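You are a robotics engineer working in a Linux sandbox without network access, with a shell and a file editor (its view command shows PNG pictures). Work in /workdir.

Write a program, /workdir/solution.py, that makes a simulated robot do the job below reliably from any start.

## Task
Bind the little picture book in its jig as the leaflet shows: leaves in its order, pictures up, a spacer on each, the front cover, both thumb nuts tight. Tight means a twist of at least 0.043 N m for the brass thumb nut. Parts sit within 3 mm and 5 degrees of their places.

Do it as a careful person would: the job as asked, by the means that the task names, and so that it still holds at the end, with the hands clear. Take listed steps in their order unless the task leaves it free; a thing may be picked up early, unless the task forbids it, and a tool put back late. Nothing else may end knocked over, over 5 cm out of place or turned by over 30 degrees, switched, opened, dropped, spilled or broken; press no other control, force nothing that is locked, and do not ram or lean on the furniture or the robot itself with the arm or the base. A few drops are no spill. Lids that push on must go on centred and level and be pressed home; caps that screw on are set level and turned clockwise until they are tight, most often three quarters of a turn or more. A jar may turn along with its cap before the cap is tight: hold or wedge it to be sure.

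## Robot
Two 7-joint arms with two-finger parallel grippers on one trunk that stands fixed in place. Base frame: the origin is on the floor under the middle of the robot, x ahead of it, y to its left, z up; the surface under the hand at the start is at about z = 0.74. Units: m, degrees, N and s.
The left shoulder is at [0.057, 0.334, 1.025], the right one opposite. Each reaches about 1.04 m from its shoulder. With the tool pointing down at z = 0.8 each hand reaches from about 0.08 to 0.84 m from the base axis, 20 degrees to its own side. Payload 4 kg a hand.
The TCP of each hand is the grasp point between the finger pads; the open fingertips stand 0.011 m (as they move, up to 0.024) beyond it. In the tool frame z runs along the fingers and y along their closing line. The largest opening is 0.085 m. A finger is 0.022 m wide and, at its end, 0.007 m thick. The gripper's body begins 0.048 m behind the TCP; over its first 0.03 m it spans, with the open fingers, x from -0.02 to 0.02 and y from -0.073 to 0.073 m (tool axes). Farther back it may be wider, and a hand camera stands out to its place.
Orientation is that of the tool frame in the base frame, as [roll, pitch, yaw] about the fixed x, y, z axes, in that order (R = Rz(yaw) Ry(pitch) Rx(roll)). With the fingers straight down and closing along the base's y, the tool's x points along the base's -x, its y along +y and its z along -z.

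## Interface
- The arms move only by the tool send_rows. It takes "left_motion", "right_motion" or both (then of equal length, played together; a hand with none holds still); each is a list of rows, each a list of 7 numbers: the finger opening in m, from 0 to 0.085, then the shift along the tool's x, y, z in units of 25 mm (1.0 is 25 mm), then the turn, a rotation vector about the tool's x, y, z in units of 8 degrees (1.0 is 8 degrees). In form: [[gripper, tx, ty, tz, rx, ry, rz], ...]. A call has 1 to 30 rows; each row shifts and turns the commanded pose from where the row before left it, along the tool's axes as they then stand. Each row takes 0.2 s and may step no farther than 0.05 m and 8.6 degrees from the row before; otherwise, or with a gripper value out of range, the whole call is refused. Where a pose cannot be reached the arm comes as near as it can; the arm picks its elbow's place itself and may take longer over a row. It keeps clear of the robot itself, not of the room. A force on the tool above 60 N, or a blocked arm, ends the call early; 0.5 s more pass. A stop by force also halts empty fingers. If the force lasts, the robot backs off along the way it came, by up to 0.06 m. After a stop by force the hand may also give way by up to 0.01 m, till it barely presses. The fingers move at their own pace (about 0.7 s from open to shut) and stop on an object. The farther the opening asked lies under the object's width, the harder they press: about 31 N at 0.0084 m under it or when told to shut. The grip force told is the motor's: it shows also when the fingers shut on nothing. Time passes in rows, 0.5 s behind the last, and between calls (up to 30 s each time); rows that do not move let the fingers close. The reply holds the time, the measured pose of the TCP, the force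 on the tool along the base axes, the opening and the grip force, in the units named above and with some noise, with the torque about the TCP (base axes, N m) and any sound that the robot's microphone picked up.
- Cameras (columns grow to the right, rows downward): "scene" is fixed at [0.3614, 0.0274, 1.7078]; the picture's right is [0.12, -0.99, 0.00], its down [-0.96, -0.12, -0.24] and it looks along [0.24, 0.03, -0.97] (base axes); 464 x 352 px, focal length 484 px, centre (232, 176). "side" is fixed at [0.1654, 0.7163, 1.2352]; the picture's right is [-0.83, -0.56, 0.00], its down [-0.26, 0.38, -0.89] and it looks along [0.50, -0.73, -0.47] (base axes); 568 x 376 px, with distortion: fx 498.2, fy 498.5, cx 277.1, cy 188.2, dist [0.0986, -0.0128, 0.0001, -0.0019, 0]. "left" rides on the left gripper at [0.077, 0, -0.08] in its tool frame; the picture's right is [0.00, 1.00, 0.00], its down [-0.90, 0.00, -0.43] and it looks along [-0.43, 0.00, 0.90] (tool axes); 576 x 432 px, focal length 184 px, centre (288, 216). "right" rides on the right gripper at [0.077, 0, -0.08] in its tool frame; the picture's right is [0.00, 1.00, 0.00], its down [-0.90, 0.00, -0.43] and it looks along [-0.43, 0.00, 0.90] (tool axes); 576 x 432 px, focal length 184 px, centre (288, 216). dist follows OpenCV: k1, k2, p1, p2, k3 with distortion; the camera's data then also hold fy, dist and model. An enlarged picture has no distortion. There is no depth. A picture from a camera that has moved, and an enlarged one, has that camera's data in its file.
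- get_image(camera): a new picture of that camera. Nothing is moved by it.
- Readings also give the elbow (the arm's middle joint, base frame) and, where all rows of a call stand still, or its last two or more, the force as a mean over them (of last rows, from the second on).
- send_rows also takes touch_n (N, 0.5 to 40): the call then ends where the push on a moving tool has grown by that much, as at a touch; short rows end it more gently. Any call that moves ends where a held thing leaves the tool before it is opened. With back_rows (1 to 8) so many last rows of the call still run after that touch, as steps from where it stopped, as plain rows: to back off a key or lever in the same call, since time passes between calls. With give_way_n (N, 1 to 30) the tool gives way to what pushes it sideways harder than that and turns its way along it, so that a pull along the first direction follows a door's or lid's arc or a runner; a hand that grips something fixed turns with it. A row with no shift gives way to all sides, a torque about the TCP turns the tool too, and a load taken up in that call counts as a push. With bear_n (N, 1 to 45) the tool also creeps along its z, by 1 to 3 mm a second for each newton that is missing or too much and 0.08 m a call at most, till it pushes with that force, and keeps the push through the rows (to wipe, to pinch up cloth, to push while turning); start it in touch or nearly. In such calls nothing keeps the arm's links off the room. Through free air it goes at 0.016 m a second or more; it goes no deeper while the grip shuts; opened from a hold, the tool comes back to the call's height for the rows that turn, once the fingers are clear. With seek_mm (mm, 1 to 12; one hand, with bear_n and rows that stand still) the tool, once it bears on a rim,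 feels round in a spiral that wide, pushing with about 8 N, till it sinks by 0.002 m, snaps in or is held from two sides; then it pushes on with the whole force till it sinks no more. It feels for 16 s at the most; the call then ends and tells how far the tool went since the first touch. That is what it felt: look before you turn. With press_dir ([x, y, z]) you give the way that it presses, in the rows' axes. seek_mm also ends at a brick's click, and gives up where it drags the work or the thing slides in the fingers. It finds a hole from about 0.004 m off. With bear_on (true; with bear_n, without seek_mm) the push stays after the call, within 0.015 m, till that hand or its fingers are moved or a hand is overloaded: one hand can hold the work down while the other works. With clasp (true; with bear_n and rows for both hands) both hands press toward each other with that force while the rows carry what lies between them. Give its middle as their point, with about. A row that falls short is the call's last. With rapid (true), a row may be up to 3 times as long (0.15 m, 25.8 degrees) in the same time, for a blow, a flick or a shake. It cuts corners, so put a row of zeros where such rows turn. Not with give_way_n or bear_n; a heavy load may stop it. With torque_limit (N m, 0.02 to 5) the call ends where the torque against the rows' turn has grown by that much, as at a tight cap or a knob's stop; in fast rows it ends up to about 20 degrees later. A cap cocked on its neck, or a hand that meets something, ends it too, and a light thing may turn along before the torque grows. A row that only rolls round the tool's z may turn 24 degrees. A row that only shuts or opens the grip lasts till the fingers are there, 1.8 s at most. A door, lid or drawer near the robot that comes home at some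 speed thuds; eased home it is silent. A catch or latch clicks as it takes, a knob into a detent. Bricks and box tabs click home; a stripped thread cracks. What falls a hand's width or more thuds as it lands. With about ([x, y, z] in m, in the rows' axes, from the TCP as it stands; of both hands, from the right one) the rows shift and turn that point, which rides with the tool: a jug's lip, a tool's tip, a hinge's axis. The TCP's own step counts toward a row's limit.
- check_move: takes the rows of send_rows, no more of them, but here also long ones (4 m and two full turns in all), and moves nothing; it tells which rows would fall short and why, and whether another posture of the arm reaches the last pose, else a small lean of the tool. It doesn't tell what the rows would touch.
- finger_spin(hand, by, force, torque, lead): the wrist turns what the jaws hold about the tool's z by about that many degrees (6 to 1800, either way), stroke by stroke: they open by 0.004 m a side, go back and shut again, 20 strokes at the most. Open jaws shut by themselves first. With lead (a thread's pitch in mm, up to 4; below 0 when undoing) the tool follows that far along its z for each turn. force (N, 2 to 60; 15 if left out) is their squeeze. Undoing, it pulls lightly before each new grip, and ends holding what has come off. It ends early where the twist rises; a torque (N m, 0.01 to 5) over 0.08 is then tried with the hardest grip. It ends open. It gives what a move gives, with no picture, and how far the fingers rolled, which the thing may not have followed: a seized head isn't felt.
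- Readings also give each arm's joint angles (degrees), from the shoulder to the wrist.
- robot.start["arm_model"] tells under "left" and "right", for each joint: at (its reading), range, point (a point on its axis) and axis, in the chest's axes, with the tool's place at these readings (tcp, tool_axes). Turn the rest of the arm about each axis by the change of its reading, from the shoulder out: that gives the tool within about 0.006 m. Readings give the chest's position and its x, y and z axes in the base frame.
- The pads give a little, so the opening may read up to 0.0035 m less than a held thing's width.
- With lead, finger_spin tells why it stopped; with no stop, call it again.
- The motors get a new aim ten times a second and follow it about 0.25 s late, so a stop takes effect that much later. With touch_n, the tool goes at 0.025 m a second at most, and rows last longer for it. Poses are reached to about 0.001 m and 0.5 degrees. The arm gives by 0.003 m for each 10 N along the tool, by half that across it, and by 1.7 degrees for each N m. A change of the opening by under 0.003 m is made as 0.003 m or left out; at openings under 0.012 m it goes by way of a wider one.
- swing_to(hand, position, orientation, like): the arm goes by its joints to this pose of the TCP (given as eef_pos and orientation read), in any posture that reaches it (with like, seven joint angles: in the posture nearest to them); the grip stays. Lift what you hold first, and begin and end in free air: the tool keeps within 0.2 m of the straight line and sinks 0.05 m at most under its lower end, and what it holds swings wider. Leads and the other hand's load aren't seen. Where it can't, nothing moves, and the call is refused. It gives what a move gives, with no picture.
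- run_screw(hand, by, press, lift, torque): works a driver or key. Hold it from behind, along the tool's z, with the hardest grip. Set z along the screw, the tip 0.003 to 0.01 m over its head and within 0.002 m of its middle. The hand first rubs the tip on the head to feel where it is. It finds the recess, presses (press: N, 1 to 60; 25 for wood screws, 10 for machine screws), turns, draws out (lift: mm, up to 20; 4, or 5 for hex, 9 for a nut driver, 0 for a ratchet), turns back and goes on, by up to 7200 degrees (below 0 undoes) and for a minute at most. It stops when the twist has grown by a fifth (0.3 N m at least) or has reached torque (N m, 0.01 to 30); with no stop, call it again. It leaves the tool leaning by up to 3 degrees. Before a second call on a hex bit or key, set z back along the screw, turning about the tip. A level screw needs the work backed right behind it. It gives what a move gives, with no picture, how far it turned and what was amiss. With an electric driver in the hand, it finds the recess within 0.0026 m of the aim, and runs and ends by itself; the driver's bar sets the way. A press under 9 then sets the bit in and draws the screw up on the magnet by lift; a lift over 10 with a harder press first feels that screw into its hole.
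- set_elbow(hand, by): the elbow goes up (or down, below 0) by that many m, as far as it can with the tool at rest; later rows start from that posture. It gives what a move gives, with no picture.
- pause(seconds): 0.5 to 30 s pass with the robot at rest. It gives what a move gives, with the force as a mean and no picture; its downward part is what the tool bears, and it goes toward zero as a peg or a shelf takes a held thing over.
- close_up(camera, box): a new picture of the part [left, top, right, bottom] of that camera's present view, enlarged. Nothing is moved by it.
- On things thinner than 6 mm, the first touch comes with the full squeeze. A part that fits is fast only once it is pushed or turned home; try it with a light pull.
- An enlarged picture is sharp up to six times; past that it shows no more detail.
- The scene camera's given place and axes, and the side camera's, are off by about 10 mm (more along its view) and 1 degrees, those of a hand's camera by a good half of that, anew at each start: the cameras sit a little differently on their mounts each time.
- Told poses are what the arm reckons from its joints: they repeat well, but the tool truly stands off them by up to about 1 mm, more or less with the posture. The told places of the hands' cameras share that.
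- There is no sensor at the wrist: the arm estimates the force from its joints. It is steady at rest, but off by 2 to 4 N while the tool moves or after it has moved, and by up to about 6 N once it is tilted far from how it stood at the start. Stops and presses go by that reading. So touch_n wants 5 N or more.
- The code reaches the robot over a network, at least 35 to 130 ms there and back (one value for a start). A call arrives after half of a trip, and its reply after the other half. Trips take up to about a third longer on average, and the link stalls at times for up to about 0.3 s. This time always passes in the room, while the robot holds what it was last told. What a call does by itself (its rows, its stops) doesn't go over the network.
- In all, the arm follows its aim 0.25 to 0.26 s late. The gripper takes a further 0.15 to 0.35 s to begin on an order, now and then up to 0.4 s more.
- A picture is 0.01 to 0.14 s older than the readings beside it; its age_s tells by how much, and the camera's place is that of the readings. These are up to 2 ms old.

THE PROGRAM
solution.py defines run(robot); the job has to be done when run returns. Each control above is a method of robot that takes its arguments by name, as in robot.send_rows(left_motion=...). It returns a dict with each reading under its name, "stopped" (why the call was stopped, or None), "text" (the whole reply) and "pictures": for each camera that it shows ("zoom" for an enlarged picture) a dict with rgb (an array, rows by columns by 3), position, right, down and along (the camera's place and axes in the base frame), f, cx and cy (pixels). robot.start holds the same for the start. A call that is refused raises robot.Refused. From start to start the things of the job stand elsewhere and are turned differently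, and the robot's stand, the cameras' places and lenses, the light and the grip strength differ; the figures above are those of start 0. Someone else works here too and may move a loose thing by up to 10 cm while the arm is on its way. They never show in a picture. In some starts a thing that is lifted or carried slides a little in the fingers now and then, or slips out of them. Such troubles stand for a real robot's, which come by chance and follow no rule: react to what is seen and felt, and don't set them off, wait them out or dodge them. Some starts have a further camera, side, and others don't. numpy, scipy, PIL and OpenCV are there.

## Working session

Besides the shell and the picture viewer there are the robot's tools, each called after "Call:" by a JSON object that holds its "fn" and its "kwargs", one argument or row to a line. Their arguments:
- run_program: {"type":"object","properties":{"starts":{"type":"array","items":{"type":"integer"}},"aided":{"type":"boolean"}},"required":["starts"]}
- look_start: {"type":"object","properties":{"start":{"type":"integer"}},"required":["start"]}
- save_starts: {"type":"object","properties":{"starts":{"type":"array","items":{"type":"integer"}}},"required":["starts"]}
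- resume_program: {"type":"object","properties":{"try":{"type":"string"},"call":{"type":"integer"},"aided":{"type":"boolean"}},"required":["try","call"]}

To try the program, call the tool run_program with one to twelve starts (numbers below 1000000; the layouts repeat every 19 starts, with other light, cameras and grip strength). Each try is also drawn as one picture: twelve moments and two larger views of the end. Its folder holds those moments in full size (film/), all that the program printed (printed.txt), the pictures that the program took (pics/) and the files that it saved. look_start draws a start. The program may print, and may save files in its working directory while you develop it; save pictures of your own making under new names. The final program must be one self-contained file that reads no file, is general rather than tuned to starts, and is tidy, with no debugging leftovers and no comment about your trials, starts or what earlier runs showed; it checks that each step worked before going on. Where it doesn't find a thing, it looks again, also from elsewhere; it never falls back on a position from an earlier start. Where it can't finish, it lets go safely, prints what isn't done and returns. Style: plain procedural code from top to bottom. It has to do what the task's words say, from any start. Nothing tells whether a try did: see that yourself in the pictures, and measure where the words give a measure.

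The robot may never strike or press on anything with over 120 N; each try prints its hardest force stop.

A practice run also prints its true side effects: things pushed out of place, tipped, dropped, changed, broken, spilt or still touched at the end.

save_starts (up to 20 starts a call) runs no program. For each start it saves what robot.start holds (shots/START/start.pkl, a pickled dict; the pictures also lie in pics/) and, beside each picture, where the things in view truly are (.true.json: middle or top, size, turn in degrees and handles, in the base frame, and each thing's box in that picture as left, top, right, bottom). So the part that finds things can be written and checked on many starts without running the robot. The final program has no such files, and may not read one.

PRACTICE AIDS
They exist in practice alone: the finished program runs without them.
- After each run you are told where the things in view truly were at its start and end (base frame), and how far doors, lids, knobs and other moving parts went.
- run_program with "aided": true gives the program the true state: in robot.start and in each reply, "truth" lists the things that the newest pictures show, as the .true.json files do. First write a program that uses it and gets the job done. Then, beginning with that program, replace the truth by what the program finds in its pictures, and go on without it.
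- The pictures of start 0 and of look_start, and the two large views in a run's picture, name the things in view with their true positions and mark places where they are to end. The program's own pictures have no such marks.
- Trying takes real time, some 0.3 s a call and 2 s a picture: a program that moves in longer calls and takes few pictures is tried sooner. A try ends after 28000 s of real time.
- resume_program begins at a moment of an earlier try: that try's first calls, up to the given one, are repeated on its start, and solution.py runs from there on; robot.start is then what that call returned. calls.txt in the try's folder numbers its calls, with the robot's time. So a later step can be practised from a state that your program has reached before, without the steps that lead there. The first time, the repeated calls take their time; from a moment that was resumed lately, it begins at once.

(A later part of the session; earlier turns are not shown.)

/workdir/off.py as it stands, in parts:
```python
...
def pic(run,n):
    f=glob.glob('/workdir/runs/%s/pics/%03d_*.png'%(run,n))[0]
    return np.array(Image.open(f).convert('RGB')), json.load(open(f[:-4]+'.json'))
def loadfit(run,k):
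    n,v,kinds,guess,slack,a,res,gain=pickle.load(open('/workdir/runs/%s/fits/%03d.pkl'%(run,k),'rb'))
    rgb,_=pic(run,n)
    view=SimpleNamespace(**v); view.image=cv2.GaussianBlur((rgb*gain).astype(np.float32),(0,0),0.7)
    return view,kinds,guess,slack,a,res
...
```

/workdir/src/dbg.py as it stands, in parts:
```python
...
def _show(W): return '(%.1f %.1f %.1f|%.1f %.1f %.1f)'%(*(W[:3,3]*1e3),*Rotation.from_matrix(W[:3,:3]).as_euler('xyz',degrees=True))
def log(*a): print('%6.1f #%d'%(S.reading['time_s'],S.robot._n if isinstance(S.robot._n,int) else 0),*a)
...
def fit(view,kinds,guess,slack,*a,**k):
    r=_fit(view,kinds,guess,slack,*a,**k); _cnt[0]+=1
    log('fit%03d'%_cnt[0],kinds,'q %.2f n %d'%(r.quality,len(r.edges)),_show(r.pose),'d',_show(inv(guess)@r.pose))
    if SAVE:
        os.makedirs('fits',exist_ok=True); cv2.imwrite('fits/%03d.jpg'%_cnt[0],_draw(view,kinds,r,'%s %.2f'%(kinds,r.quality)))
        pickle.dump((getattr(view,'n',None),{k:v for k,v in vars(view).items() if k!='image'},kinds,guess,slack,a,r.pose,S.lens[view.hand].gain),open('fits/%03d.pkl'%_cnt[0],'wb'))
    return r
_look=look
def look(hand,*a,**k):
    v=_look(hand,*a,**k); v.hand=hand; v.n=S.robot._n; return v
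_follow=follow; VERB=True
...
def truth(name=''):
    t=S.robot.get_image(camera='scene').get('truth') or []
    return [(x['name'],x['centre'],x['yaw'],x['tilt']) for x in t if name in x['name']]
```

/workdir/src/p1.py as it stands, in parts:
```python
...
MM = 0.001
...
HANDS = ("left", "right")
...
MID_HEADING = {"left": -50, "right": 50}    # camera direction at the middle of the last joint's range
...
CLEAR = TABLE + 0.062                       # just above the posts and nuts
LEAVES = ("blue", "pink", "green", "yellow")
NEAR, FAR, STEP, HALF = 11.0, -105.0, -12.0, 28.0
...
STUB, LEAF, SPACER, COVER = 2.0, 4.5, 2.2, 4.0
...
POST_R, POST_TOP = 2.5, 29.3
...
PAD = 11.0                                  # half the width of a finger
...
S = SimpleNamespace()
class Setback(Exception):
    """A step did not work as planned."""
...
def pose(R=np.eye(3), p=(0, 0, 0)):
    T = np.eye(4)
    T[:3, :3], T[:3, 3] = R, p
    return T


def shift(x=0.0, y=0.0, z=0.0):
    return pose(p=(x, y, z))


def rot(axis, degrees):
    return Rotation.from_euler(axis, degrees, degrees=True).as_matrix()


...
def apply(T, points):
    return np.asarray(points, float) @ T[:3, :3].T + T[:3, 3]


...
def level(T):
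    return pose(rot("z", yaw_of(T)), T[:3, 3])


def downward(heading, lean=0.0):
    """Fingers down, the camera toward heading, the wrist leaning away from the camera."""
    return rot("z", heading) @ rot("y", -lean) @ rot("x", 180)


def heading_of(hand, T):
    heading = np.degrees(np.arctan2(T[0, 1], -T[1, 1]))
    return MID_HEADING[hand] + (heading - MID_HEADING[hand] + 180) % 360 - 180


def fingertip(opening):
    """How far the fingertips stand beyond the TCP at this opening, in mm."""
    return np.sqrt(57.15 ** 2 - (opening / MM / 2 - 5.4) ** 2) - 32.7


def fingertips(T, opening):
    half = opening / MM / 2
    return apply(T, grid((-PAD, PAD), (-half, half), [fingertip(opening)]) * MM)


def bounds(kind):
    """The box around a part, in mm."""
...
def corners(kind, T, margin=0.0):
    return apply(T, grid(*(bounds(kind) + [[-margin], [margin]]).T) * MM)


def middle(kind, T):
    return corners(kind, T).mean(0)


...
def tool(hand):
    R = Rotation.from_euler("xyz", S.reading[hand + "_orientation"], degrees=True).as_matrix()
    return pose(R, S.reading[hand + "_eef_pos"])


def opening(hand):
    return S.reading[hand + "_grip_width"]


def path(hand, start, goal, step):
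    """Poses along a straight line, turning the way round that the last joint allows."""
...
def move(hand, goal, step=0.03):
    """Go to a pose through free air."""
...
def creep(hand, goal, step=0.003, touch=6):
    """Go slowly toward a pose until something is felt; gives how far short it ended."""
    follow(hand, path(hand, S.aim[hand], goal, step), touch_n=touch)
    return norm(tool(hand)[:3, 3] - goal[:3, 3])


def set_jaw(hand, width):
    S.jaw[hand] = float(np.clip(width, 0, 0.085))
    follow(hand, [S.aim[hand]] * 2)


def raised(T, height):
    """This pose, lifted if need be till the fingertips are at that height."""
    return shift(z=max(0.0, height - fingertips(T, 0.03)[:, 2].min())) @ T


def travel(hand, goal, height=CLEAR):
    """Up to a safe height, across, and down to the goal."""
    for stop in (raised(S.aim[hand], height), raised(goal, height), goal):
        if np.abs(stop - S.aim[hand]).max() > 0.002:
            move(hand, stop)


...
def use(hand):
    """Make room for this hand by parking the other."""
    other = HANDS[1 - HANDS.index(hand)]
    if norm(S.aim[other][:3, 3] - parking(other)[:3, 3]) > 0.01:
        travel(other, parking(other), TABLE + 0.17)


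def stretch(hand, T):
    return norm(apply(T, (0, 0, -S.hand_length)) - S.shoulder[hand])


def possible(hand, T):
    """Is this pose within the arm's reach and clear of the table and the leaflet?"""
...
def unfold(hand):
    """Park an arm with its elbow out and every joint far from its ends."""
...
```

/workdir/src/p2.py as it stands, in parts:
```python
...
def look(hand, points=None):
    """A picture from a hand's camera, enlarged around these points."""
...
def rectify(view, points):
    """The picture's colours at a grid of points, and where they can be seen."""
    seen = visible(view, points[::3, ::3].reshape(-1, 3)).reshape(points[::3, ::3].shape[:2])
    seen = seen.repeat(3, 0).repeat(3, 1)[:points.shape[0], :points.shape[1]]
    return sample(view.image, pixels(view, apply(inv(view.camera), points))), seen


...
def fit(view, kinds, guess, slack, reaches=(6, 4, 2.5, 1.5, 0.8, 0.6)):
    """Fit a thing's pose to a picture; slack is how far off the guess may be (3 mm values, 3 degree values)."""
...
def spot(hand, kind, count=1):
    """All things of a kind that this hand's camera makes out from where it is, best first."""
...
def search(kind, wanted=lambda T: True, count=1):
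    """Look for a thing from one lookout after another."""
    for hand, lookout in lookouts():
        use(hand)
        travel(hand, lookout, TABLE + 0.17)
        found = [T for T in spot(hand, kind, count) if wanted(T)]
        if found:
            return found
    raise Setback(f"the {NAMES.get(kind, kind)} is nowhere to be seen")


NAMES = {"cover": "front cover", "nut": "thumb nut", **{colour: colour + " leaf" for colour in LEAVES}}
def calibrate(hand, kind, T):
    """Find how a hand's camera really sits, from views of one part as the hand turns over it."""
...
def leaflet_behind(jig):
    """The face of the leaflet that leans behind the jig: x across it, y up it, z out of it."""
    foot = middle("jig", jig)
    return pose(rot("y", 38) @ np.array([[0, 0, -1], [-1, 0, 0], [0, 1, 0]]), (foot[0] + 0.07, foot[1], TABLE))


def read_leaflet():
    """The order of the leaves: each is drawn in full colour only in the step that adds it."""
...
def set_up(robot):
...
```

View /workdir/v/a.png

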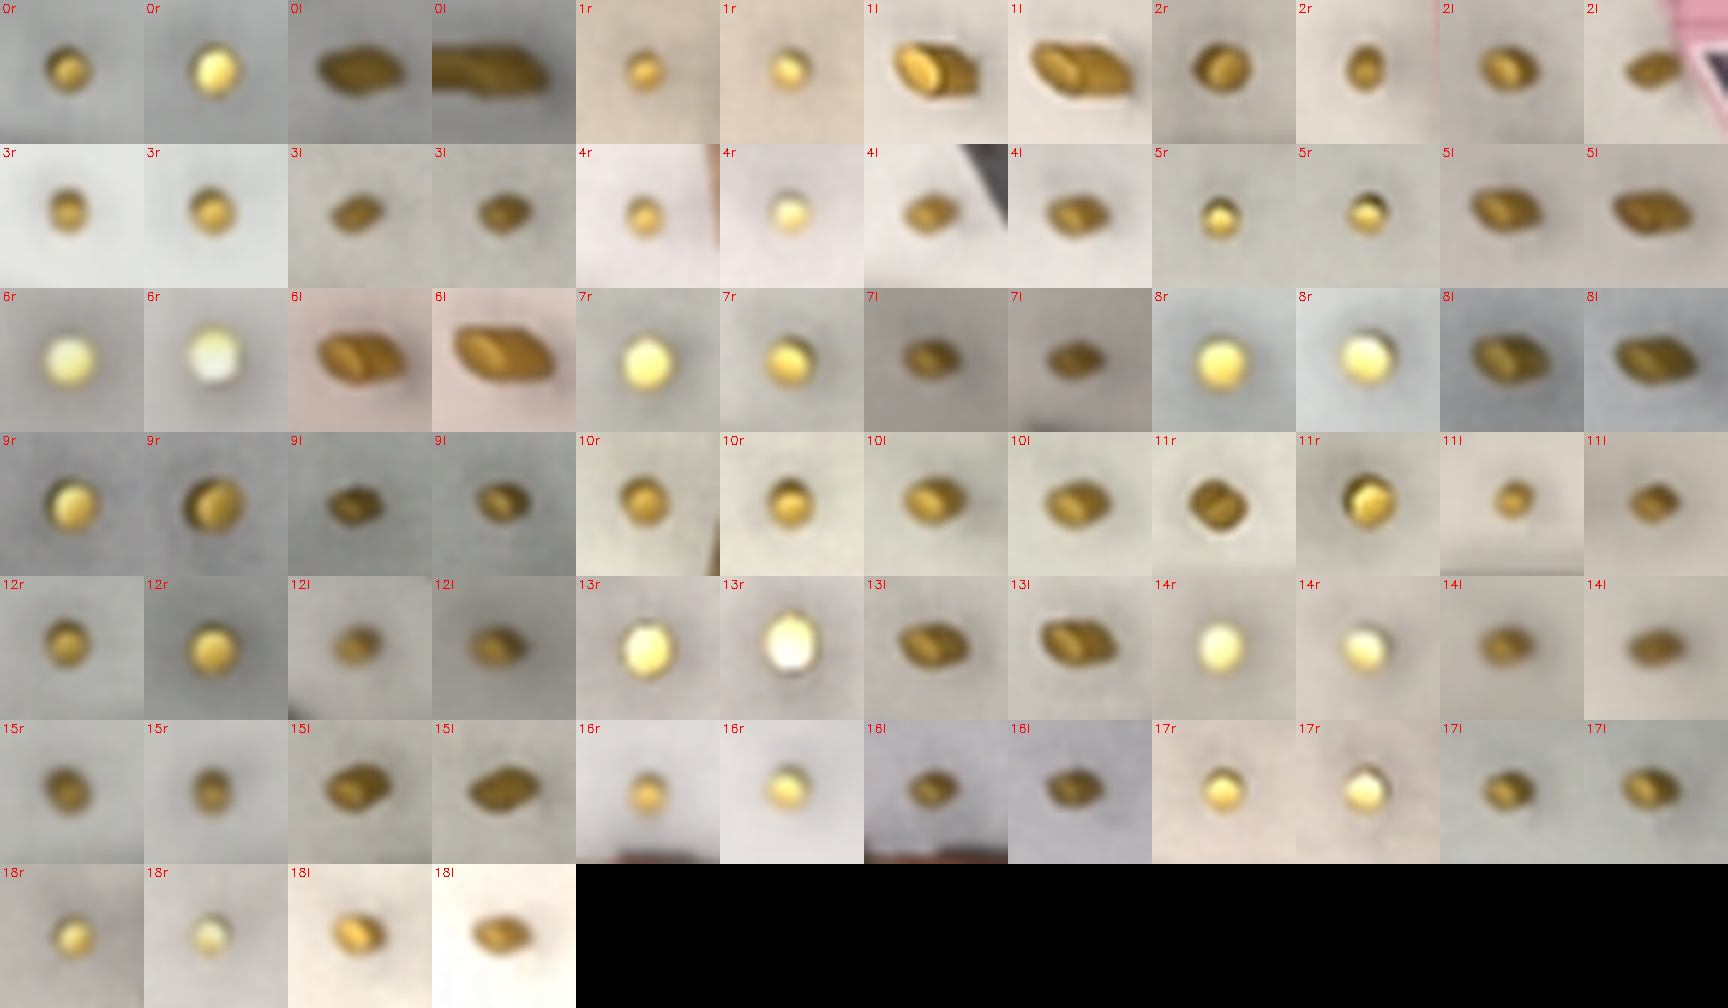

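```bash
cd /workdir && python3 - <<'EOF'
s=open('off.py').read()
s=s.replace("""    rgb,_=pic(run,n)
""","""    rgb=v.pop('png',None)
    if rgb is not None: rgb=cv2.imdecode(rgb,1)
    else:
        for f in sorted(glob.glob('/workdir/runs/%s/pics/*zoom.json'%run)):
            j=json.load(open(f))
            if abs(j['f']-v['f'])<.2 and abs(j['cx']-.5-v['centre'][0])<.2 and abs(j['cy']-.5-v['centre'][1])<.2 and norm(j['position']-v['told'][:3,3])<1e-3:
                rgb=np.array(Image.open(f[:-5]+'.png').convert('RGB')); break
""")
open('off.py','w').write(s)
EOF
python3 - <<'EOF'
exec(open('/workdir/off.py').read())
view,kinds,guess,slack,a,res=loadfit('006_start13',15)
xs,ys=np.arange(-110,16,.125),np.arange(-32,32,.125)
P=np.stack(np.meshgrid(xs,ys,[COVER],indexing='ij'),-1)[:,:,0]*MM
c,_=rectify(view,apply(res,P))
cv2.imwrite('/workdir/v/a.png',np.clip(c,0,255).astype(np.uint8).transpose(1,0,2)[:,:,::-1])
def edges(prof,ax):
    d=np.abs(np.gradient(prof)); 
    from scipy.signal import find_peaks
    k,_=find_peaks(d,height=d.max()*.3); return ax[k]
print(edges(c[:,256+80:256+88,2].mean(1),xs), edges(c[150:200,:,2].mean(0),ys))
print(edges(c[:,256-60:256-50,2].mean(1),xs), edges(c[600:640,:,2].mean(0),ys))
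EOF
```

```text
[-105.12 -104.62  -92.5   -90.5   -89.75  -32.62  -32.    -30.     11.5 ] [-13.12 -11.38 -10.62  10.62  11.38  13.    27.88]
[-105.25  -92.25  -90.62  -89.88  -32.75  -32.    -30.     11.5 ] [-13.12 -11.5  -10.75  10.75  11.38  13.12]
```

View /workdir/v/a.png

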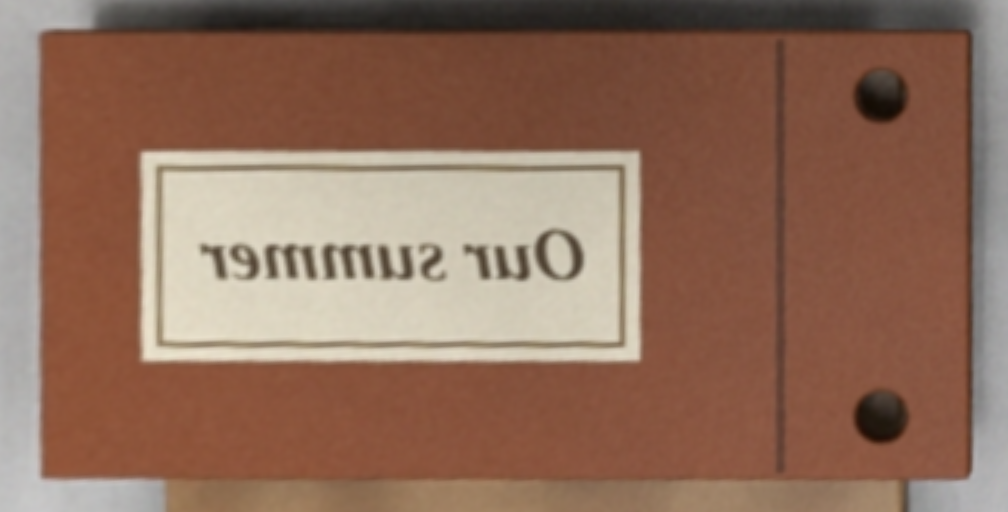

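```bash
cd /workdir && sed -i 's/^LABEL = .*/LABEL = (-92.4, -30.0, 13.1)/' src/p1.py && cat > src/p3.py <<'EOF'


# ---------------------------------------------------------------- flat parts

def grip_on(kind, heading, lean):
    """The tool's pose in the frame of a flat part that it holds by its two side edges."""
    angle = np.radians(abs(lean)) + 1e-6
    depth = 2.5 + 0.4 * PAD * np.sin(angle)
    height = depth + bounds(kind)[1, 2] / 2
    behind = -height * np.tan(angle)
    ahead = min(height / np.tan(angle), 2 * PAD / np.cos(angle) + behind)
    way = 1 if lean >= 0 else -1
    corner = np.array([-way * (ahead + behind) / 2, 0, -depth])
    tcp = corner - downward(0, lean) @ (-way * PAD, 0, fingertip(2 * HALF * MM))
    return shift(0 if kind == "spacer" else -24 * MM) @ pose(rot("z", heading)) @ pose(downward(0, lean), tcp * MM)


def plan_flat(kind, T, seat):
    """The hand and grip that reach both the part and its seat, as upright as can be."""
    options = []
    for hand, heading, lean, turn in product(HANDS, (0, 180), range(-16, 37, 2), (0, 180)):
        if turn and kind != "spacer":
            continue
        start, grip = T @ pose(rot("z", turn)), grip_on(kind, heading, lean)
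        stops = [shift(z=z) @ P @ grip for P in (start, seat) for z in (0, 0.05)]
        if all(possible(hand, P) for P in stops):
            twist = max(abs(heading_of(hand, P) - MID_HEADING[hand]) for P in stops)
            cost = abs(lean) * (1 if lean > 0 else 2) + twist / 60 + 30 * max(stretch(hand, P) for P in stops)
            options.append((cost, hand, start, grip))
    if not options:
        raise Setback(f"the {NAMES[kind]} is out of reach")
    return min(options, key=lambda option: option[0])[1:]


def steer(hand, goal, lead_in):
    """Come down on a pose from a little above; gives the aim that makes up for the joints' friction."""
    move(hand, shift(z=lead_in) @ goal)
    move(hand, goal, 0.003)
    return pose(p=goal[:3, 3] - tool(hand)[:3, 3]) @ S.aim[hand]


def in_hand(hand, kind, view):
    """Where the held part sits in the fingers now."""
    held = S.held[hand][1]
    result = fit(view, [kind], view.tool @ held, (4, 1, 3, 3, 6, 2), (4, 2.5, 1.5, 0.8, 0.6))
    if result.quality < 0.65 or abs(opening(hand) - 2 * HALF * MM) > 0.002:
        raise Setback(f"the {NAMES[kind]} is not in the fingers")
    S.held[hand] = (kind, inv(view.tool) @ result.pose)
    return result.pose


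def measure_jig(view, extra=()):
    """Bring the jig's pose up to date from a picture."""
    stack = (S.jig, (FAR - 2, -HALF - 2, -1), (NEAR + 2, HALF + 2, S.height + 1))
    view = SimpleNamespace(**{**vars(view), "blockers": view.blockers + [stack, *extra]})
    result = fit(view, ["jig"], S.jig, (6, 6, 0.6, 0.2, 0.2, 3))
    if result.quality < 0.6:
        raise Setback("the jig is not where it was")
    S.jig = result.pose


def pick_flat(kind, T, seat):
    hand, T, grip = plan_flat(kind, T, seat)
    use(hand)
    S.jaw[hand] = 0.063
    travel(hand, shift(z=0.045) @ T @ grip)
    result = fit(look(hand, corners(kind, T, 14)), [kind], T, (10, 10, 2, 1, 1, 8))
    if result.quality < 0.7:
        raise Setback(f"the {NAMES[kind]} is not where it was")
    T = result.pose
    aim = steer(hand, shift(z=0.012) @ T @ grip, 0.008)
    if creep(hand, shift(z=-0.012) @ aim) > 0.0015:
        move(hand, shift(z=0.001) @ tool(hand))
    set_jaw(hand, 0.052)
    if abs(opening(hand) - 2 * HALF * MM) > 0.002:
        raise Setback(f"the fingers missed the {NAMES[kind]}")
    S.held[hand] = (kind, inv(tool(hand)) @ T)
    move(hand, shift(z=0.02) @ S.aim[hand], 0.008)
    in_hand(hand, kind, look(hand, corners(kind, tool(hand) @ S.held[hand][1], 10)))
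    return hand


def thread_flat(hand, kind, layer):
    above = shift(z=(POST_TOP + 9) * MM)
    travel(hand, S.jig @ above @ inv(S.held[hand][1]))
    view = look(hand, np.vstack([corners("jig", S.jig, 8), corners(kind, S.jig @ above, 8)]))
    part = in_hand(hand, kind, view)
    measure_jig(view, [(part, *(bounds(kind) + [[-1.5], [1.5]]))])
    held = S.held[hand][1]
    aim = steer(hand, S.jig @ shift(z=(POST_TOP + 2.5) * MM) @ inv(held), 0.0065)
    drop = apply(inv(S.jig), fingertips(tool(hand), opening(hand)))[:, 2].min() - (S.height + 1) * MM
    short = creep(hand, shift(z=-drop) @ aim)
    view = look(hand, corners("jig", S.jig, 8))
    part = in_hand(hand, kind, view)
    off = inv(S.jig) @ part
    print("   THREAD", kind, "short %.1f" % (short / MM), _show(off))
    if short > 0.002:
        raise Setback(f"the {NAMES[kind]} did not go on the posts")
    set_jaw(hand, 0.066)
    S.held[hand] = None
    move(hand, raised(S.aim[hand], CLEAR + 0.01), 0.01)
    view = look(hand, corners("jig", S.jig, 8))
    S.height = max(S.height, layer + bounds(kind)[1, 2])
    measure_jig(view)
    result = fit(view, [kind], S.jig @ shift(z=layer * MM), (2, 2, 3, 3, 3, 3), (4, 2.5, 1.5, 0.8, 0.6))
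    print("   SEATED", kind, "q %.2f" % result.quality, _show(inv(S.jig) @ result.pose), layer)


def survey():
    S.held, S.height, S.known = {hand: None for hand in HANDS}, 0.0, {}
    for hand in HANDS:
        unfold(hand)
    S.jig = search("jig")[0]
    S.leaflet = leaflet_behind(S.jig)
    for kind in LEAVES + ("cover", "spacer"):
        S.known[kind] = spot("right", kind, 4 if kind == "spacer" else 1)
    for hand in ("right", "left"):
        kind = min((k for k in LEAVES if S.known[k]), key=lambda k: norm(middle(k, S.known[k][0]) - S.shoulder[hand]))
        S.known[kind] = [calibrate(hand, kind, S.known[kind][0])]
    order = read_leaflet()
    S.jig = level(search("jig")[0])
    return order
EOF
sed -i 's/^NAMES = .*/NAMES = {"jig": "jig", "spacer": "spacer", "cover": "front cover", "nut": "thumb nut",\n         **{colour: colour + " leaf" for colour in LEAVES}}/; s/NAMES.get(kind, kind)/NAMES[kind]/' src/p2.py
python3 - <<'EOF'
s=open('/workdir/src/dbg.py').read()
s=s.replace("{k:v for k,v in vars(view).items() if k!='image'}","{**{k:v for k,v in vars(view).items() if k!='image'},'png':cv2.imencode('.jpg',np.clip(view.raw,0,255).astype(np.uint8),[1,97,cv2.IMWRITE_JPEG_SAMPLING_FACTOR,cv2.IMWRITE_JPEG_SAMPLING_FACTOR_444])[1],'raw':None}")
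s=s.replace("""    v=_look(hand,*a,**k); v.hand=hand;""","""    v=_look(hand,*a,**k); v.raw=_last[0]; v.hand=hand;""")
s=s.replace("_look=look\n","""_look=look; _last=[None]; _cp=camera_pose
def camera_pose(p):
    _last[0]=p['rgb']; return _cp(p)
""")
s+='''
def save_state(name='state'):
    pickle.dump({k:v for k,v in vars(S).items() if k not in('robot','reading')},open('/workdir/states/%s.pkl'%name,'wb')) if os.path.isdir('/workdir/states') else None
    pickle.dump({k:v for k,v in vars(S).items() if k not in('robot','reading')},open('%s.pkl'%name,'wb')); log('STATE',name)
'''
open('/workdir/src/dbg.py','w').write(s)
EOF
cat > src/e4.py <<'EOF'
def run(robot):
    set_up(robot)
    order=survey(); print(order,_show(S.jig)); save_state('s0')
    for i,kind in enumerate([k for c in order for k in (c,'spacer')]+['cover']):
        layer=(i//2)*LEAF+(STUB if kind=='spacer' else 0)
        if not S.known[kind]: S.known[kind]=search(kind)
        T=S.known[kind].pop(0)
        hand=pick_flat(kind,T,S.jig@shift(z=layer*MM))
        thread_flat(hand,kind,layer)
        save_state('s%d'%(i+1))
    print(truth())
EOF
cat src/p1.py src/p2.py src/p3.py src/dbg.py src/e4.py > solution.py && python3 -c "import ast;ast.parse(open('solution.py').read())"
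```

```text
(no output)
```

Call:
{"fn": "run_program", "kwargs": {
  "starts": [0],
  "aided": true
}}

```text
start 0: the program crashed; ended at 187 s after 165 calls; force stops 0; side effects: mini spacer2 is still touched; picture: runs/007_start0/film.png
truly, at the start (base frame, m): blue picture leaf middle [0.604, 0.179, 0.756], turned 2.0 degrees; card spacer middle [0.52, 0.11, 0.755], turned -76.0 degrees; pink picture leaf middle [0.637, -0.179, 0.756], turned -3.0 degrees; card spacer middle [0.531, 0.068, 0.755], turned -76.0 degrees; green picture leaf middle [0.598, 0.339, 0.756], turned 2.0 degrees; card spacer middle [0.542, 0.025, 0.755], turned -76.0 degrees; yellow picture leaf middle [0.601, 0.259, 0.756], turned 2.0 degrees; card spacer middle [0.553, -0.018, 0.755], turned -76.0 degrees; front cover middle [0.642, -0.099, 0.756], turned -3.0 degrees; brass thumb nut middle [0.553, -0.082, 0.746], turned 14.0 degrees; brass thumb nut middle [0.483, -0.136, 0.746], turned 113.0 degrees; long leaf rest middle [0.601, 0.259, 0.747], turned -88.0 degrees; blue pen barrel middle [0.518, -0.373, 0.794], turned -90.0 degrees; red pen barrel middle [0.56, -0.373, 0.794], turned -90.0 degrees; blue tape gun middle [0.479, 0.539, 0.769], turned 10.0 degrees; purple pen barrel middle [0.602, -0.373, 0.794], turned -90.0 degrees
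truly, at the end (base frame, m): blue picture leaf middle [0.66, 0.04, 0.764], turned -90.0 degrees; card spacer middle [0.52, 0.11, 0.755], turned -76.0 degrees; pink picture leaf middle [0.661, 0.04, 0.769], turned -90.0 degrees; card spacer middle [0.531, 0.068, 0.755], turned -76.0 degrees; green picture leaf middle [0.598, 0.339, 0.756], turned 2.0 degrees; card spacer middle [0.66, 0.086, 0.783], turned -90.0 degrees; yellow picture leaf middle [0.601, 0.259, 0.756], turned 2.0 degrees; card spacer middle [0.66, 0.087, 0.765], turned -90.0 degrees; front cover middle [0.642, -0.099, 0.756], turned -3.0 degrees; brass thumb nut middle [0.553, -0.082, 0.746], turned 14.0 degrees; brass thumb nut middle [0.483, -0.136, 0.746], turned 113.0 degrees; back cover middle [0.66, 0.04, 0.775], turned -90.0 degrees; binding jig middle [0.66, 0.04, 0.751], turned -90.0 degrees; spacer rest middle [0.537, 0.046, 0.747], turned -76.0 degrees; binding leaflet middle [0.832, -0.002, 0.873], turned -91.0 degrees; long leaf rest middle [0.601, 0.259, 0.747], turned -88.0 degrees
0.05 w 0.0636 0.0 q [ 14  58 -37  77  38  57  18] {'touch_n': 6} 
 178.4 #156   mv l 2 (542.9 26.3 770.1|179.9 0.1 -75.5) err [-0.2  -0.02  0.53] F [-1.0, 1.7, 1.4] Tz -0.05 w 0.0559 17.9 q [ 14  58 -37  77  38  57  18]  
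 179.5 #157   mv l 3 (542.6 27.1 789.9|179.9 0.1 -75.5) err [-0.48  0.78  0.28] F [-1.3, 0.7, -1.2] Tz -0.1 w 0.0559 18.0 q [ 13  57 -38  77  37  59  18]  
 179.5 #158 fit062 ['spacer'] q 0.83 n 83 (542.3 27.5 772.3|-0.2 -0.0 104.3) d (-0.2 -0.2 0.3|-0.0 0.2 -0.1)
 180.6 #159   mv l 2 (542.4 26.6 826.1|179.9 0.1 -75.5) err [-0.63  0.21  0.44] F [-1.6, 2.4, 0.6] Tz -0.21 w 0.0559 17.4 q [ 13  54 -39  75  35  63  20]  
 182.2 #160   mv l 5 (660.1 86.9 825.6|179.5 0.0 -89.6) err [-0.42 -0.31 -0.12] F [-1.0, -0.5, -0.9] Tz -0.06 w 0.0559 18.4 q [  7  64 -42  52  38  75  49]  
 182.9 #161   mv l 1 (660.6 87.5 816.9|179.6 0.1 -89.5) err [ 0.08  0.29 -0.07] F [0.0, 0.5, 1.2] Tz -0.01 w 0.0559 18.6 q [  7  65 -42  53  38  74  49]  
 182.9 #162 fit063 ['spacer'] q 0.81 n 80 (660.5 87.3 800.2|0.5 0.5 90.3) d (-0.5 -0.3 0.4|0.4 0.5 -0.0)
 182.9 #162 fit064 ['jig'] q 1.00 n 180 (659.9 87.4 761.7|0.1 0.1 90.1) d (0.2 0.3 0.3|0.0 0.0 -0.1)
 183.8 #163   mv l 1 (659.4 87.5 817.4|-179.9 0.7 -90.0) err [-0.35 -0.24  0.49] F [-1.3, 2.0, 0.2] Tz -0.06 w 0.0559 17.8 q [  8  64 -41  53  39  74  49]  
 185.0 #164   mv l 3 (659.5 87.9 809.6|180.0 0.7 -90.0) err [-0.25  0.16 -0.81] F [0.3, 1.0, 2.5] Tz -0.01 w 0.0559 17.8 q [  8  65 -41  54  39  73  49]  
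 187.0 #165   mv l 6 (659.9 87.2 798.3|-179.9 0.6 -90.0) err [-0.08 -0.39  5.08] F [-0.9, 0.3, 2.5] Tz -0.07 w 0.0559 18.5 q [  8  66 -41  54  39  72  48] {'touch_n': 6} stopped in row 6 (left hand): the force on the tool changed by as much as was asked; the commanded pose now lies on the row's line, as far along as th
 187.0 #166 fit065 ['spacer'] q 0.55 n 53 (660.0 87.2 781.5|-0.1 1.3 89.8) d (-0.1 0.2 0.2|-0.1 1.3 -0.0)
Traceback (most recent call last):
  File "solution.py", line 844, in run
    thread_flat(hand,kind,layer)
    ~~~~~~~~~~~^^^^^^^^^^^^^^^^^
  File "solution.py", line 769, in thread_flat
    part = in_hand(hand, kind, view)
  File "solution.py", line 722, in in_hand
    raise Setback(f"the {NAMES[kind]} is not in the fingers")
<run_path>.Setback: the spacer is not in the fingers
```

```bash
cd /workdir && ls runs && grep -n "STATE s0" runs/007_start0/printed.txt && sed -n '/STATE s0/,$p' runs/007_start0/printed.txt | cut -c1-230
```

```text
002_start0
003_start13
004_start13
005_start13
006_start13
007_start0
80:  87.3 #84 STATE s0
  87.3 #84 STATE s0
  92.1 #85   mv r 17 (359.9 -399.5 1009.8|180.0 -0.3 50.2) err [-0.1  0.5 -0.2] F [0.5, 0.3, -0.1] Tz -0.02 w 0.0851 0.0 q [-38   4 -25 110   2  66  62]  
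  95.3 #86   mv l 13 (581.9 178.6 824.7|-179.7 -0.1 1.7) err [-0.04 -0.84 -0.96] F [-1.9, 2.6, 1.9] Tz 0.01 w 0.0633 0.0 q [  4  47 -21  82  19  54 -32]  
  96.0 #87   mv l 1 (582.1 179.1 813.4|-179.8 -0.2 1.6) err [ 0.16 -0.34 -0.37] F [-1.0, 0.5, -0.6] Tz 0.03 w 0.0633 0.0 q [  4  47 -21  83  20  53 -33]  
  96.0 #88 fit040 ['blue'] q 1.00 n 336 (557.1 177.6 753.9|-0.1 0.4 -177.8) d (0.9 1.0 2.4|-0.1 0.4 0.3)
  96.9 #89   mv l 1 (581.0 178.2 790.9|-179.8 -0.2 2.1) err [ 0.02 -0.26 -0.46] F [0.9, 1.9, 0.3] Tz -0.05 w 0.0633 0.0 q [  5  49 -20  84  20  50 -34]  
  98.0 #90   mv l 3 (581.0 177.7 782.2|-179.8 -0.2 2.1) err [ 0.02 -0.76 -1.16] F [0.1, 1.6, 2.7] Tz -0.02 w 0.0633 0.1 q [  5  50 -21  84  21  49 -35]  
  99.4 #91   mv l 4 (581.4 179.3 772.1|-179.8 -0.2 2.1) err [ 0.44  0.15 -0.3 ] F [0.0, 0.8, 0.9] Tz 0.08 w 0.0633 0.1 q [  5  51 -20  85  22  48 -35] {'touch_n': 6} 
 101.0 #92   mv l 2 (581.6 178.7 772.1|-179.8 -0.6 2.2) err [ 0.59 -0.47 -0.27] F [0.6, 1.2, 1.3] Tz -0.13 w 0.0559 18.0 q [  5  51 -20  85  22  47 -35]  
 102.1 #93   mv l 3 (581.2 178.6 791.9|-179.8 -0.5 2.2) err [ 0.13 -0.52 -0.44] F [-0.9, 0.3, -0.1] Tz -0.07 w 0.0559 17.4 q [  5  49 -21  85  21  50 -34]  
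 102.1 #94 fit041 ['blue'] q 0.95 n 291 (556.7 178.2 773.9|0.2 0.4 -178.1) d (-0.2 -0.5 -0.1|0.5 -0.0 -0.2)
 103.2 #95   mv l 2 (580.9 179.2 825.5|-179.8 -0.6 2.2) err [-0.18  0.13 -0.25] F [-0.4, 1.4, -0.7] Tz -0.09 w 0.0559 17.5 q [  4  46 -21  84  20  54 -33]  
 106.2 #96   mv l 12 (660.9 62.8 826.1|-179.1 -0.1 -89.1) err [ 0.11 -0.1   0.27] F [-2.4, 0.2, -0.1] Tz -0.02 w 0.0559 17.8 q [ 10  64 -40  51  37  74  47]  
 106.9 #97   mv l 1 (660.8 62.6 818.0|-179.2 -0.1 -89.1) err [ 0.01 -0.3   0.44] F [-1.3, 1.0, 1.2] Tz 0.06 w 0.0559 18.0 q [ 10  64 -40  51  37  74  47]  
 106.9 #98 fit042 ['blue'] q 0.94 n 285 (660.9 87.6 799.9|-0.2 -0.2 90.7) d (0.0 0.0 -0.1|0.1 -0.0 0.0)
 106.9 #98 fit043 ['jig'] q 0.97 n 103 (659.7 87.0 761.2|0.0 0.0 90.1) d (-0.3 1.3 0.1|0.0 0.0 -0.3)
 107.8 #99   mv l 1 (659.1 62.6 817.9|-179.2 -0.1 -89.6) err [-0.25  0.03  0.2 ] F [0.3, 0.0, 0.4] Tz -0.03 w 0.0559 17.9 q [ 10  64 -40  52  38  73  48]  
 109.0 #100   mv l 3 (659.5 62.8 810.2|-179.2 -0.1 -89.6) err [ 0.15  0.23 -1.  ] F [-1.2, 1.0, 0.9] Tz -0.08 w 0.0559 17.9 q [ 10  65 -40  52  38  72  47]  
 111.3 #101   mv l 9 (658.9 62.3 784.3|-179.2 -0.1 -89.6) err [-0.31 -0.06 -0.03] F [-0.4, 1.8, 2.3] Tz -0.07 w 0.0559 17.7 q [ 10  66 -39  54  38  70  47] {'touch_n': 6} 
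 111.3 #102 fit044 ['blue'] q 0.85 n 257 (659.3 87.3 767.0|-0.2 -0.8 90.2) d (-0.0 -0.0 0.9|0.0 -0.5 0.0)
   THREAD blue short 0.3 (0.3 0.4 5.8|-0.2 -0.8 0.1)
 112.6 #103   mv l 2 (658.8 62.4 784.1|-179.2 -0.1 -89.6) err [-0.38  0.05 -0.23] F [-0.6, 1.8, 2.4] Tz -0.07 w 0.0662 0.0 q [ 10  66 -39  54  38  70  47]  
 114.3 #104   mv l 6 (658.7 62.8 836.0|-179.2 -0.1 -89.6) err [-0.44  0.44  0.14] F [-1.1, 0.1, -0.7] Tz -0.12 w 0.0662 0.1 q [ 10  63 -42  51  38  76  48]  
 114.3 #105 fit045 ['jig'] q 0.97 n 232 (660.1 87.1 761.7|0.0 0.1 90.0) d (0.1 -0.4 0.5|0.0 0.0 -0.0)
 114.3 #105 fit046 ['blue'] q 0.88 n 295 (659.3 87.4 762.4|-0.2 0.3 90.2) d (0.3 0.7 0.6|-0.2 0.2 0.1)
   SEATED blue q 0.88 (0.3 0.7 0.6|-0.2 0.2 0.1) 0.0
 114.3 #105 STATE s1
 116.1 #106   mv l 5 (553.0 -16.2 825.9|-179.9 -0.1 -75.7) err [-0.06  0.87  0.24] F [0.0, -0.1, 1.5] Tz -0.23 w 0.0636 0.0 q [ 18  57 -38  67  34  66  20]  
 116.8 #107   mv l 1 (552.6 -17.1 814.3|179.9 -0.1 -75.8) err [-0.46 -0.03  0.19] F [-0.4, 0.4, 1.8] Tz -0.05 w 0.0636 0.1 q [ 18  58 -38  68  34  65  19]  
 116.8 #108 fit047 ['spacer'] q 0.99 n 124 (553.2 -17.1 753.6|0.1 0.2 104.5) d (-0.1 -0.1 1.8|-0.0 0.2 0.2)
 117.9 #109   mv l 1 (552.8 -16.6 791.0|179.9 -0.1 -75.8) err [-0.37  0.47  0.13] F [0.0, 0.6, -1.0] Tz -0.03 w 0.0636 0.0 q [ 18  60 -37  68  35  63  19]  
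 119.0 #110   mv l 3 (553.2 -16.6 783.2|179.9 -0.1 -75.8) err [0.03 0.47 0.33] F [-1.3, 0.8, 2.6] Tz 0.08 w 0.0633 0.1 q [ 18  60 -36  69  36  62  19]  
 120.6 #111   mv l 5 (553.0 -17.2 770.1|179.9 -0.1 -75.8) err [-0.14  0.29 -0.48] F [-1.3, -0.4, 1.2] Tz -0.08 w 0.0636 0.0 q [ 19  61 -36  69  36  60  18] {'touch_n': 6} 
 122.2 #112   mv l 2 (552.9 -17.2 769.9|179.9 -0.1 -75.3) err [-0.22  0.26 -0.63] F [-1.0, -0.2, 1.5] Tz -0.09 w 0.0559 17.8 q [ 19  61 -36  69  36  60  18]  
 123.3 #113   mv l 3 (553.3 -16.9 790.2|179.9 -0.1 -75.3) err [ 0.2   0.54 -0.27] F [-0.8, 1.2, -1.1] Tz -0.13 w 0.0559 17.6 q [ 18  60 -38  68  36  63  18]  
 123.3 #114 fit048 ['spacer'] q 0.79 n 78 (553.4 -16.7 774.6|0.3 0.1 104.3) d (-0.2 0.1 0.7|0.3 0.0 -0.2)
 124.4 #115   mv l 2 (553.2 -17.5 825.2|179.8 -0.1 -75.3) err [ 0.08 -0.12 -0.49] F [-0.2, -0.1, 0.1] Tz -0.07 w 0.0559 18.0 q [ 18  57 -39  67  35  67  19]  
 125.9 #116   mv l 5 (659.3 87.1 825.0|-179.7 -0.4 -89.5) err [-0.53 -0.22 -0.72] F [-0.1, 1.1, 1.0] Tz -0.02 w 0.0559 18.2 q [  7  63 -41  54  37  73  49]  
 126.7 #117   mv l 1 (660.0 87.2 815.3|-179.6 -0.3 -89.4) err [ 0.17 -0.12 -0.4 ] F [-0.4, 0.7, 2.5] Tz -0.08 w 0.0559 18.0 q [  7  64 -40  54  38  72  49]  
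 126.7 #118 fit049 ['spacer'] q 0.84 n 82 (660.2 87.7 799.3|0.3 0.9 90.1) d (0.2 -0.1 -0.5|0.5 0.7 -0.1)
 126.7 #118 fit050 ['jig'] q 1.00 n 179 (659.8 87.5 761.7|0.0 0.0 90.1) d (0.4 0.3 -0.1|0.0 -0.0 0.0)
 127.6 #119   mv l 1 (659.6 87.4 815.8|-179.2 0.8 -89.4) err [ 0.25  0.14 -0.32] F [-0.4, 1.7, 1.0] Tz -0.06 w 0.0559 17.5 q [  8  63 -40  54  38  72  48]  
 128.7 #120   mv l 3 (659.8 87.0 809.5|-179.2 0.8 -89.4) err [ 0.45 -0.26 -0.12] F [-1.2, 0.4, 0.4] Tz 0.05 w 0.0559 18.5 q [  8  64 -40  55  38  72  48]  
 130.9 #121   mv l 8 (658.9 87.9 786.8|-179.2 0.8 -89.4) err [-0.04  0.41 -0.96] F [-0.9, 1.3, 2.1] Tz -0.04 w 0.0559 18.4 q [  8  65 -39  56  39  69  47] {'touch_n': 6} 
 130.9 #122 fit051 ['spacer'] q 0.66 n 65 (659.5 88.5 770.9|-0.4 -0.1 90.2) d (-0.1 0.0 0.1|-0.4 0.1 0.1)
   THREAD spacer short 1.0 (1.0 0.3 9.2|-0.4 -0.1 0.2)
 132.3 #123   mv l 2 (659.0 87.8 788.0|-179.2 0.8 -89.4) err [0.06 0.27 0.34] F [-0.7, 1.1, 0.9] Tz -0.13 w 0.0662 0.1 q [  8  65 -39  56  39  69  47]  
 133.9 #124   mv l 5 (658.4 87.6 836.7|-179.2 0.8 -89.4) err [-0.55  0.04  0.71] F [0.2, 0.3, -2.4] Tz -0.13 w 0.0662 0.1 q [  8  62 -41  54  38  75  48]  
 133.9 #125 fit052 ['jig'] q 1.00 n 238 (660.0 87.2 761.8|0.0 0.1 90.1) d (-0.3 -0.2 0.1|0.0 0.0 0.0)
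 133.9 #125 fit053 ['spacer'] q 0.77 n 96 (659.5 87.1 764.7|0.0 -1.0 90.7) d (-0.1 0.5 0.9|-0.0 -1.0 0.6)
   SEATED spacer q 0.77 (-0.1 0.5 2.9|-0.0 -1.0 0.6) 2.0
 133.9 #125 STATE s2
 135.4 #126   mv l 4 (658.6 88.0 933.9|-179.3 0.8 -89.4) err [-0.29  0.44 -0.09] F [0.6, 1.6, -0.1] Tz -0.15 w 0.0662 0.0 q [ 10  57 -42  44  35  87  52]  
 139.2 #127   mv l 15 (360.2 400.0 1009.8|179.9 -0.1 -50.1) err [ 0.2  0.  -0.2] F [-0.2, 2.2, 1.3] Tz -0.09 w 0.0662 0.0 q [-56   6 -46 110   4  67  59]  
 143.1 #128   mv r 17 (616.4 -177.2 826.1|179.9 -6.4 177.0) err [ 0.18  0.55 -0.61] F [-1.1, 0.4, 0.6] Tz -0.06 w 0.0633 0.1 q [ -5  60 -46  65  37  75 140]  
 144.0 #129   mv r 1 (615.2 -177.4 815.6|179.8 -6.0 176.9) err [-1.02  0.35 -0.86] F [-0.3, -1.1, 1.7] Tz 0.01 w 0.0633 0.0 q [ -5  61 -45  66  37  73 139]  
 144.0 #130 fit054 ['pink'] q 1.00 n 340 (590.6 -176.2 753.8|-0.1 0.1 176.8) d (0.0 -0.0 0.2|0.1 0.1 -0.0)
 144.9 #131   mv r 1 (616.3 -177.6 790.9|179.8 -5.9 176.9) err [ 0.12  0.12 -0.83] F [-0.8, 1.7, 1.8] Tz 0.05 w 0.0633 0.0 q [ -5  63 -44  67  38  70 139]  
 146.0 #132   mv r 3 (616.6 -177.8 782.9|179.8 -6.0 176.9) err [ 0.42 -0.08 -0.83] F [0.9, 0.6, 2.4] Tz 0.14 w 0.0633 0.0 q [ -5  63 -44  67  39  70 139]  
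 147.4 #133   mv r 4 (616.4 -178.0 771.4|179.8 -6.0 176.9) err [ 0.6  -0.36 -1.08] F [0.9, -0.3, 1.1] Tz 0.03 w 0.0633 0.0 q [ -5  64 -44  68  39  68 138] {'touch_n': 6} 
 148.9 #134   mv r 2 (616.3 -177.8 772.6|179.8 -5.9 176.9) err [ 0.44 -0.12  0.23] F [-0.1, 0.4, 1.5] Tz 0.03 w 0.0559 18.1 q [ -5  64 -44  68  39  68 138]  
 150.1 #135   mv r 3 (615.5 -177.5 792.4|179.8 -5.9 176.9) err [-0.41  0.19  0.  ] F [-0.5, -0.2, 0.3] Tz -0.09 w 0.0559 18.0 q [ -5  62 -44  67  38  70 139]  
 150.1 #136 fit055 ['pink'] q 0.97 n 181 (590.0 -176.0 773.6|0.2 0.5 177.0) d (0.1 0.1 0.1|0.3 0.3 0.2)
 151.2 #137   mv r 2 (615.7 -178.1 826.1|179.8 -6.0 176.9) err [-0.17 -0.43 -0.58] F [0.6, -0.2, 1.1] Tz -0.12 w 0.0559 17.5 q [ -5  60 -45  66  37  74 140]  
 154.1 #138   mv r 11 (659.7 61.5 825.8|179.3 -6.2 90.3) err [-0.15  0.26 -0.99] F [-1.2, -1.2, -0.6] Tz -0.09 w 0.0559 17.5 q [ 25  69 -26  33  20  77  52]  
 154.8 #139   mv r 1 (660.3 61.0 817.9|179.7 -6.2 89.8) err [ 0.45 -0.24 -0.74] F [0.2, -1.0, 0.2] Tz -0.01 w 0.0559 18.4 q [ 25  70 -26  33  20  77  52]  
 154.8 #140 fit056 ['pink'] q 0.98 n 182 (660.7 86.9 799.3|0.3 0.0 89.8) d (0.0 -0.1 0.1|0.1 -0.1 -0.0)
 154.8 #140 fit057 ['jig'] q 1.00 n 99 (660.4 86.8 761.6|0.0 0.1 90.1) d (-0.4 -0.4 -0.2|-0.0 0.0 0.1)
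 155.7 #141   mv r 1 (660.1 61.0 817.8|179.8 -6.2 89.8) err [-0.1   0.15 -0.62] F [-0.3, -1.1, -0.2] Tz -0.02 w 0.0559 18.2 q [ 25  70 -26  33  20  77  52]  
 156.9 #142   mv r 3 (660.1 61.0 810.7|179.8 -6.1 89.8) err [-0.1   0.15 -1.22] F [-2.2, -1.2, 2.1] Tz 0.01 w 0.0559 17.9 q [ 25  70 -26  33  20  76  52]  
 159.1 #143   mv r 8 (660.9 60.5 788.9|179.8 -6.2 89.8) err [ 0.6  -0.22 -1.54] F [-1.2, 0.5, 1.0] Tz 0.14 w 0.0559 17.7 q [ 24  71 -26  34  20  74  52] {'touch_n': 6} 
 159.1 #144 fit058 ['pink'] q 0.86 n 160 (661.1 86.8 770.3|0.2 -0.1 89.8) d (0.2 0.0 0.2|-0.1 -0.1 0.0)
   THREAD pink short 1.7 (-0.0 -0.7 8.7|0.2 -0.1 -0.3)
 160.5 #145   mv r 2 (660.8 60.6 789.3|179.5 -6.2 90.2) err [ 0.44 -0.1  -0.99] F [0.9, -0.1, 0.9] Tz -0.01 w 0.0662 0.1 q [ 24  71 -26  35  20  73  52]  
 162.1 #146   mv r 5 (660.4 60.8 836.2|179.5 -6.2 90.2) err [-0.    0.11 -0.6 ] F [0.2, -0.1, 0.2] Tz -0.11 w 0.0662 0.0 q [ 25  68 -26  32  20  78  53]  
 162.1 #147 fit059 ['jig'] q 1.00 n 238 (660.3 87.2 761.4|0.0 0.0 90.2) d (0.4 0.1 -0.2|-0.0 -0.0 0.0)
 162.1 #147 fit060 ['pink'] q 0.94 n 319 (660.6 86.9 766.1|-0.1 0.2 90.4) d (-0.3 -0.3 0.2|-0.2 0.2 0.2)
   SEATED pink q 0.94 (-0.3 -0.3 4.7|-0.2 0.2 0.2) 4.5
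 162.1 #147 STATE s3
 163.8 #148   mv r 4 (660.3 61.1 934.2|179.5 -6.2 90.2) err [-0.1  0.4 -0.6] F [0.0, 0.5, 1.0] Tz -0.09 w 0.0662 0.1 q [ 28  68 -25  14  19  96  55]  
 168.6 #149   mv r 19 (359.5 -399.9 1009.8|179.9 0.1 49.8) err [-0.5  0.1 -0.2] F [0.5, 0.0, 1.3] Tz -0.04 w 0.0662 0.0 q [-31   3 -19 110   1  66  62]  
 172.5 #150   mv l 16 (542.1 26.2 826.1|180.0 0.1 -76.0) err [-0.15  0.44  0.45] F [-1.8, 3.3, 0.1] Tz -0.08 w 0.0636 0.0 q [ 12  54 -40  75  36  63  20]  
 173.2 #151   mv l 1 (542.1 25.9 814.9|180.0 0.0 -76.0) err [-0.15  0.14  1.23] F [-0.4, 2.0, 1.1] Tz -0.06 w 0.0636 0.1 q [ 13  55 -39  76  36  62  19]  
 173.2 #152 fit061 ['spacer'] q 0.82 n 102 (542.4 26.4 752.5|-0.0 -0.1 104.4) d (0.6 -0.3 1.1|-0.0 -0.1 0.2)
 174.1 #153   mv l 1 (541.9 26.2 790.9|179.9 0.2 -75.5) err [-0.55 -0.16  1.11] F [-1.0, 1.4, 0.7] Tz -0.02 w 0.0636 0.1 q [ 13  57 -38  77  37  59  18]  
 175.3 #154   mv l 3 (541.7 26.4 782.1|179.9 0.2 -75.5) err [-0.75  0.04  0.31] F [-0.1, 1.2, 3.0] Tz 0.05 w 0.0636 0.1 q [ 13  57 -38  77  37  58  18]  
 176.8 #155   mv l 5 (542.9 26.3 770.1|179.9 0.2 -75.5) err [-0.22 -0.02  0.59] F [-1.0, 1.7, 1.4] Tz -0.05 w 0.0636 0.0 q [ 14  58 -37  77  38  57  18] {'touch_n': 6} 
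 178.4 #156   mv l 2 (542.9 26.3 770.1|179.9 0.1 -75.5) err [-0.2  -0.02  0.53] F [-1.0, 1.7, 1.4] Tz -0.05 w 0.0559 17.9 q [ 14  58 -37  77  38  57  18]  
 179.5 #157   mv l 3 (542.6 27.1 789.9|179.9 0.1 -75.5) err [-0.48  0.78  0.28] F [-1.3, 0.7, -1.2] Tz -0.1 w 0.0559 18.0 q [ 13  57 -38  77  37  59  18]  
 179.5 #158 fit062 ['spacer'] q 0.83 n 83 (542.3 27.5 772.3|-0.2 -0.0 104.3) d (-0.2 -0.2 0.3|-0.0 0.2 -0.1)
 180.6 #159   mv l 2 (542.4 26.6 826.1|179.9 0.1 -75.5) err [-0.63  0.21  0.44] F [-1.6, 2.4, 0.6] Tz -0.21 w 0.0559 17.4 q [ 13  54 -39  75  35  63  20]  
 182.2 #160   mv l 5 (660.1 86.9 825.6|179.5 0.0 -89.6) err [-0.42 -0.31 -0.12] F [-1.0, -0.5, -0.9] Tz -0.06 w 0.0559 18.4 q [  7  64 -42  52  38  75  49]  
 182.9 #161   mv l 1 (660.6 87.5 816.9|179.6 0.1 -89.5) err [ 0.08  0.29 -0.07] F [0.0, 0.5, 1.2] Tz -0.01 w 0.0559 18.6 q [  7  65 -42  53  38  74  49]  
 182.9 #162 fit063 ['spacer'] q 0.81 n 80 (660.5 87.3 800.2|0.5 0.5 90.3) d (-0.5 -0.3 0.4|0.4 0.5 -0.0)
 182.9 #162 fit064 ['jig'] q 1.00 n 180 (659.9 87.4 761.7|0.1 0.1 90.1) d (0.2 0.3 0.3|0.0 0.0 -0.1)
 183.8 #163   mv l 1 (659.4 87.5 817.4|-179.9 0.7 -90.0) err [-0.35 -0.24  0.49] F [-1.3, 2.0, 0.2] Tz -0.06 w 0.0559 17.8 q [  8  64 -41  53  39  74  49]  
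 185.0 #164   mv l 3 (659.5 87.9 809.6|180.0 0.7 -90.0) err [-0.25  0.16 -0.81] F [0.3, 1.0, 2.5] Tz -0.01 w 0.0559 17.8 q [  8  65 -41  54  39  73  49]  
 187.0 #165   mv l 6 (659.9 87.2 798.3|-179.9 0.6 -90.0) err [-0.08 -0.39  5.08] F [-0.9, 0.3, 2.5] Tz -0.07 w 0.0559 18.5 q [  8  66 -41  54  39  72  48] {'touch_n': 6} stopped in row 6 (left hand): the force on the tool changed 
 187.0 #166 fit065 ['spacer'] q 0.55 n 53 (660.0 87.2 781.5|-0.1 1.3 89.8) d (-0.1 0.2 0.2|-0.1 1.3 -0.0)
Traceback (most recent call last):
  File "solution.py", line 844, in run
    thread_flat(hand,kind,layer)
    ~~~~~~~~~~~^^^^^^^^^^^^^^^^^
  File "solution.py", line 769, in thread_flat
    part = in_hand(hand, kind, view)
  File "solution.py", line 722, in in_hand
    raise Setback(f"the {NAMES[kind]} is not in the fingers")
<run_path>.Setback: the spacer is not in the fingers
```

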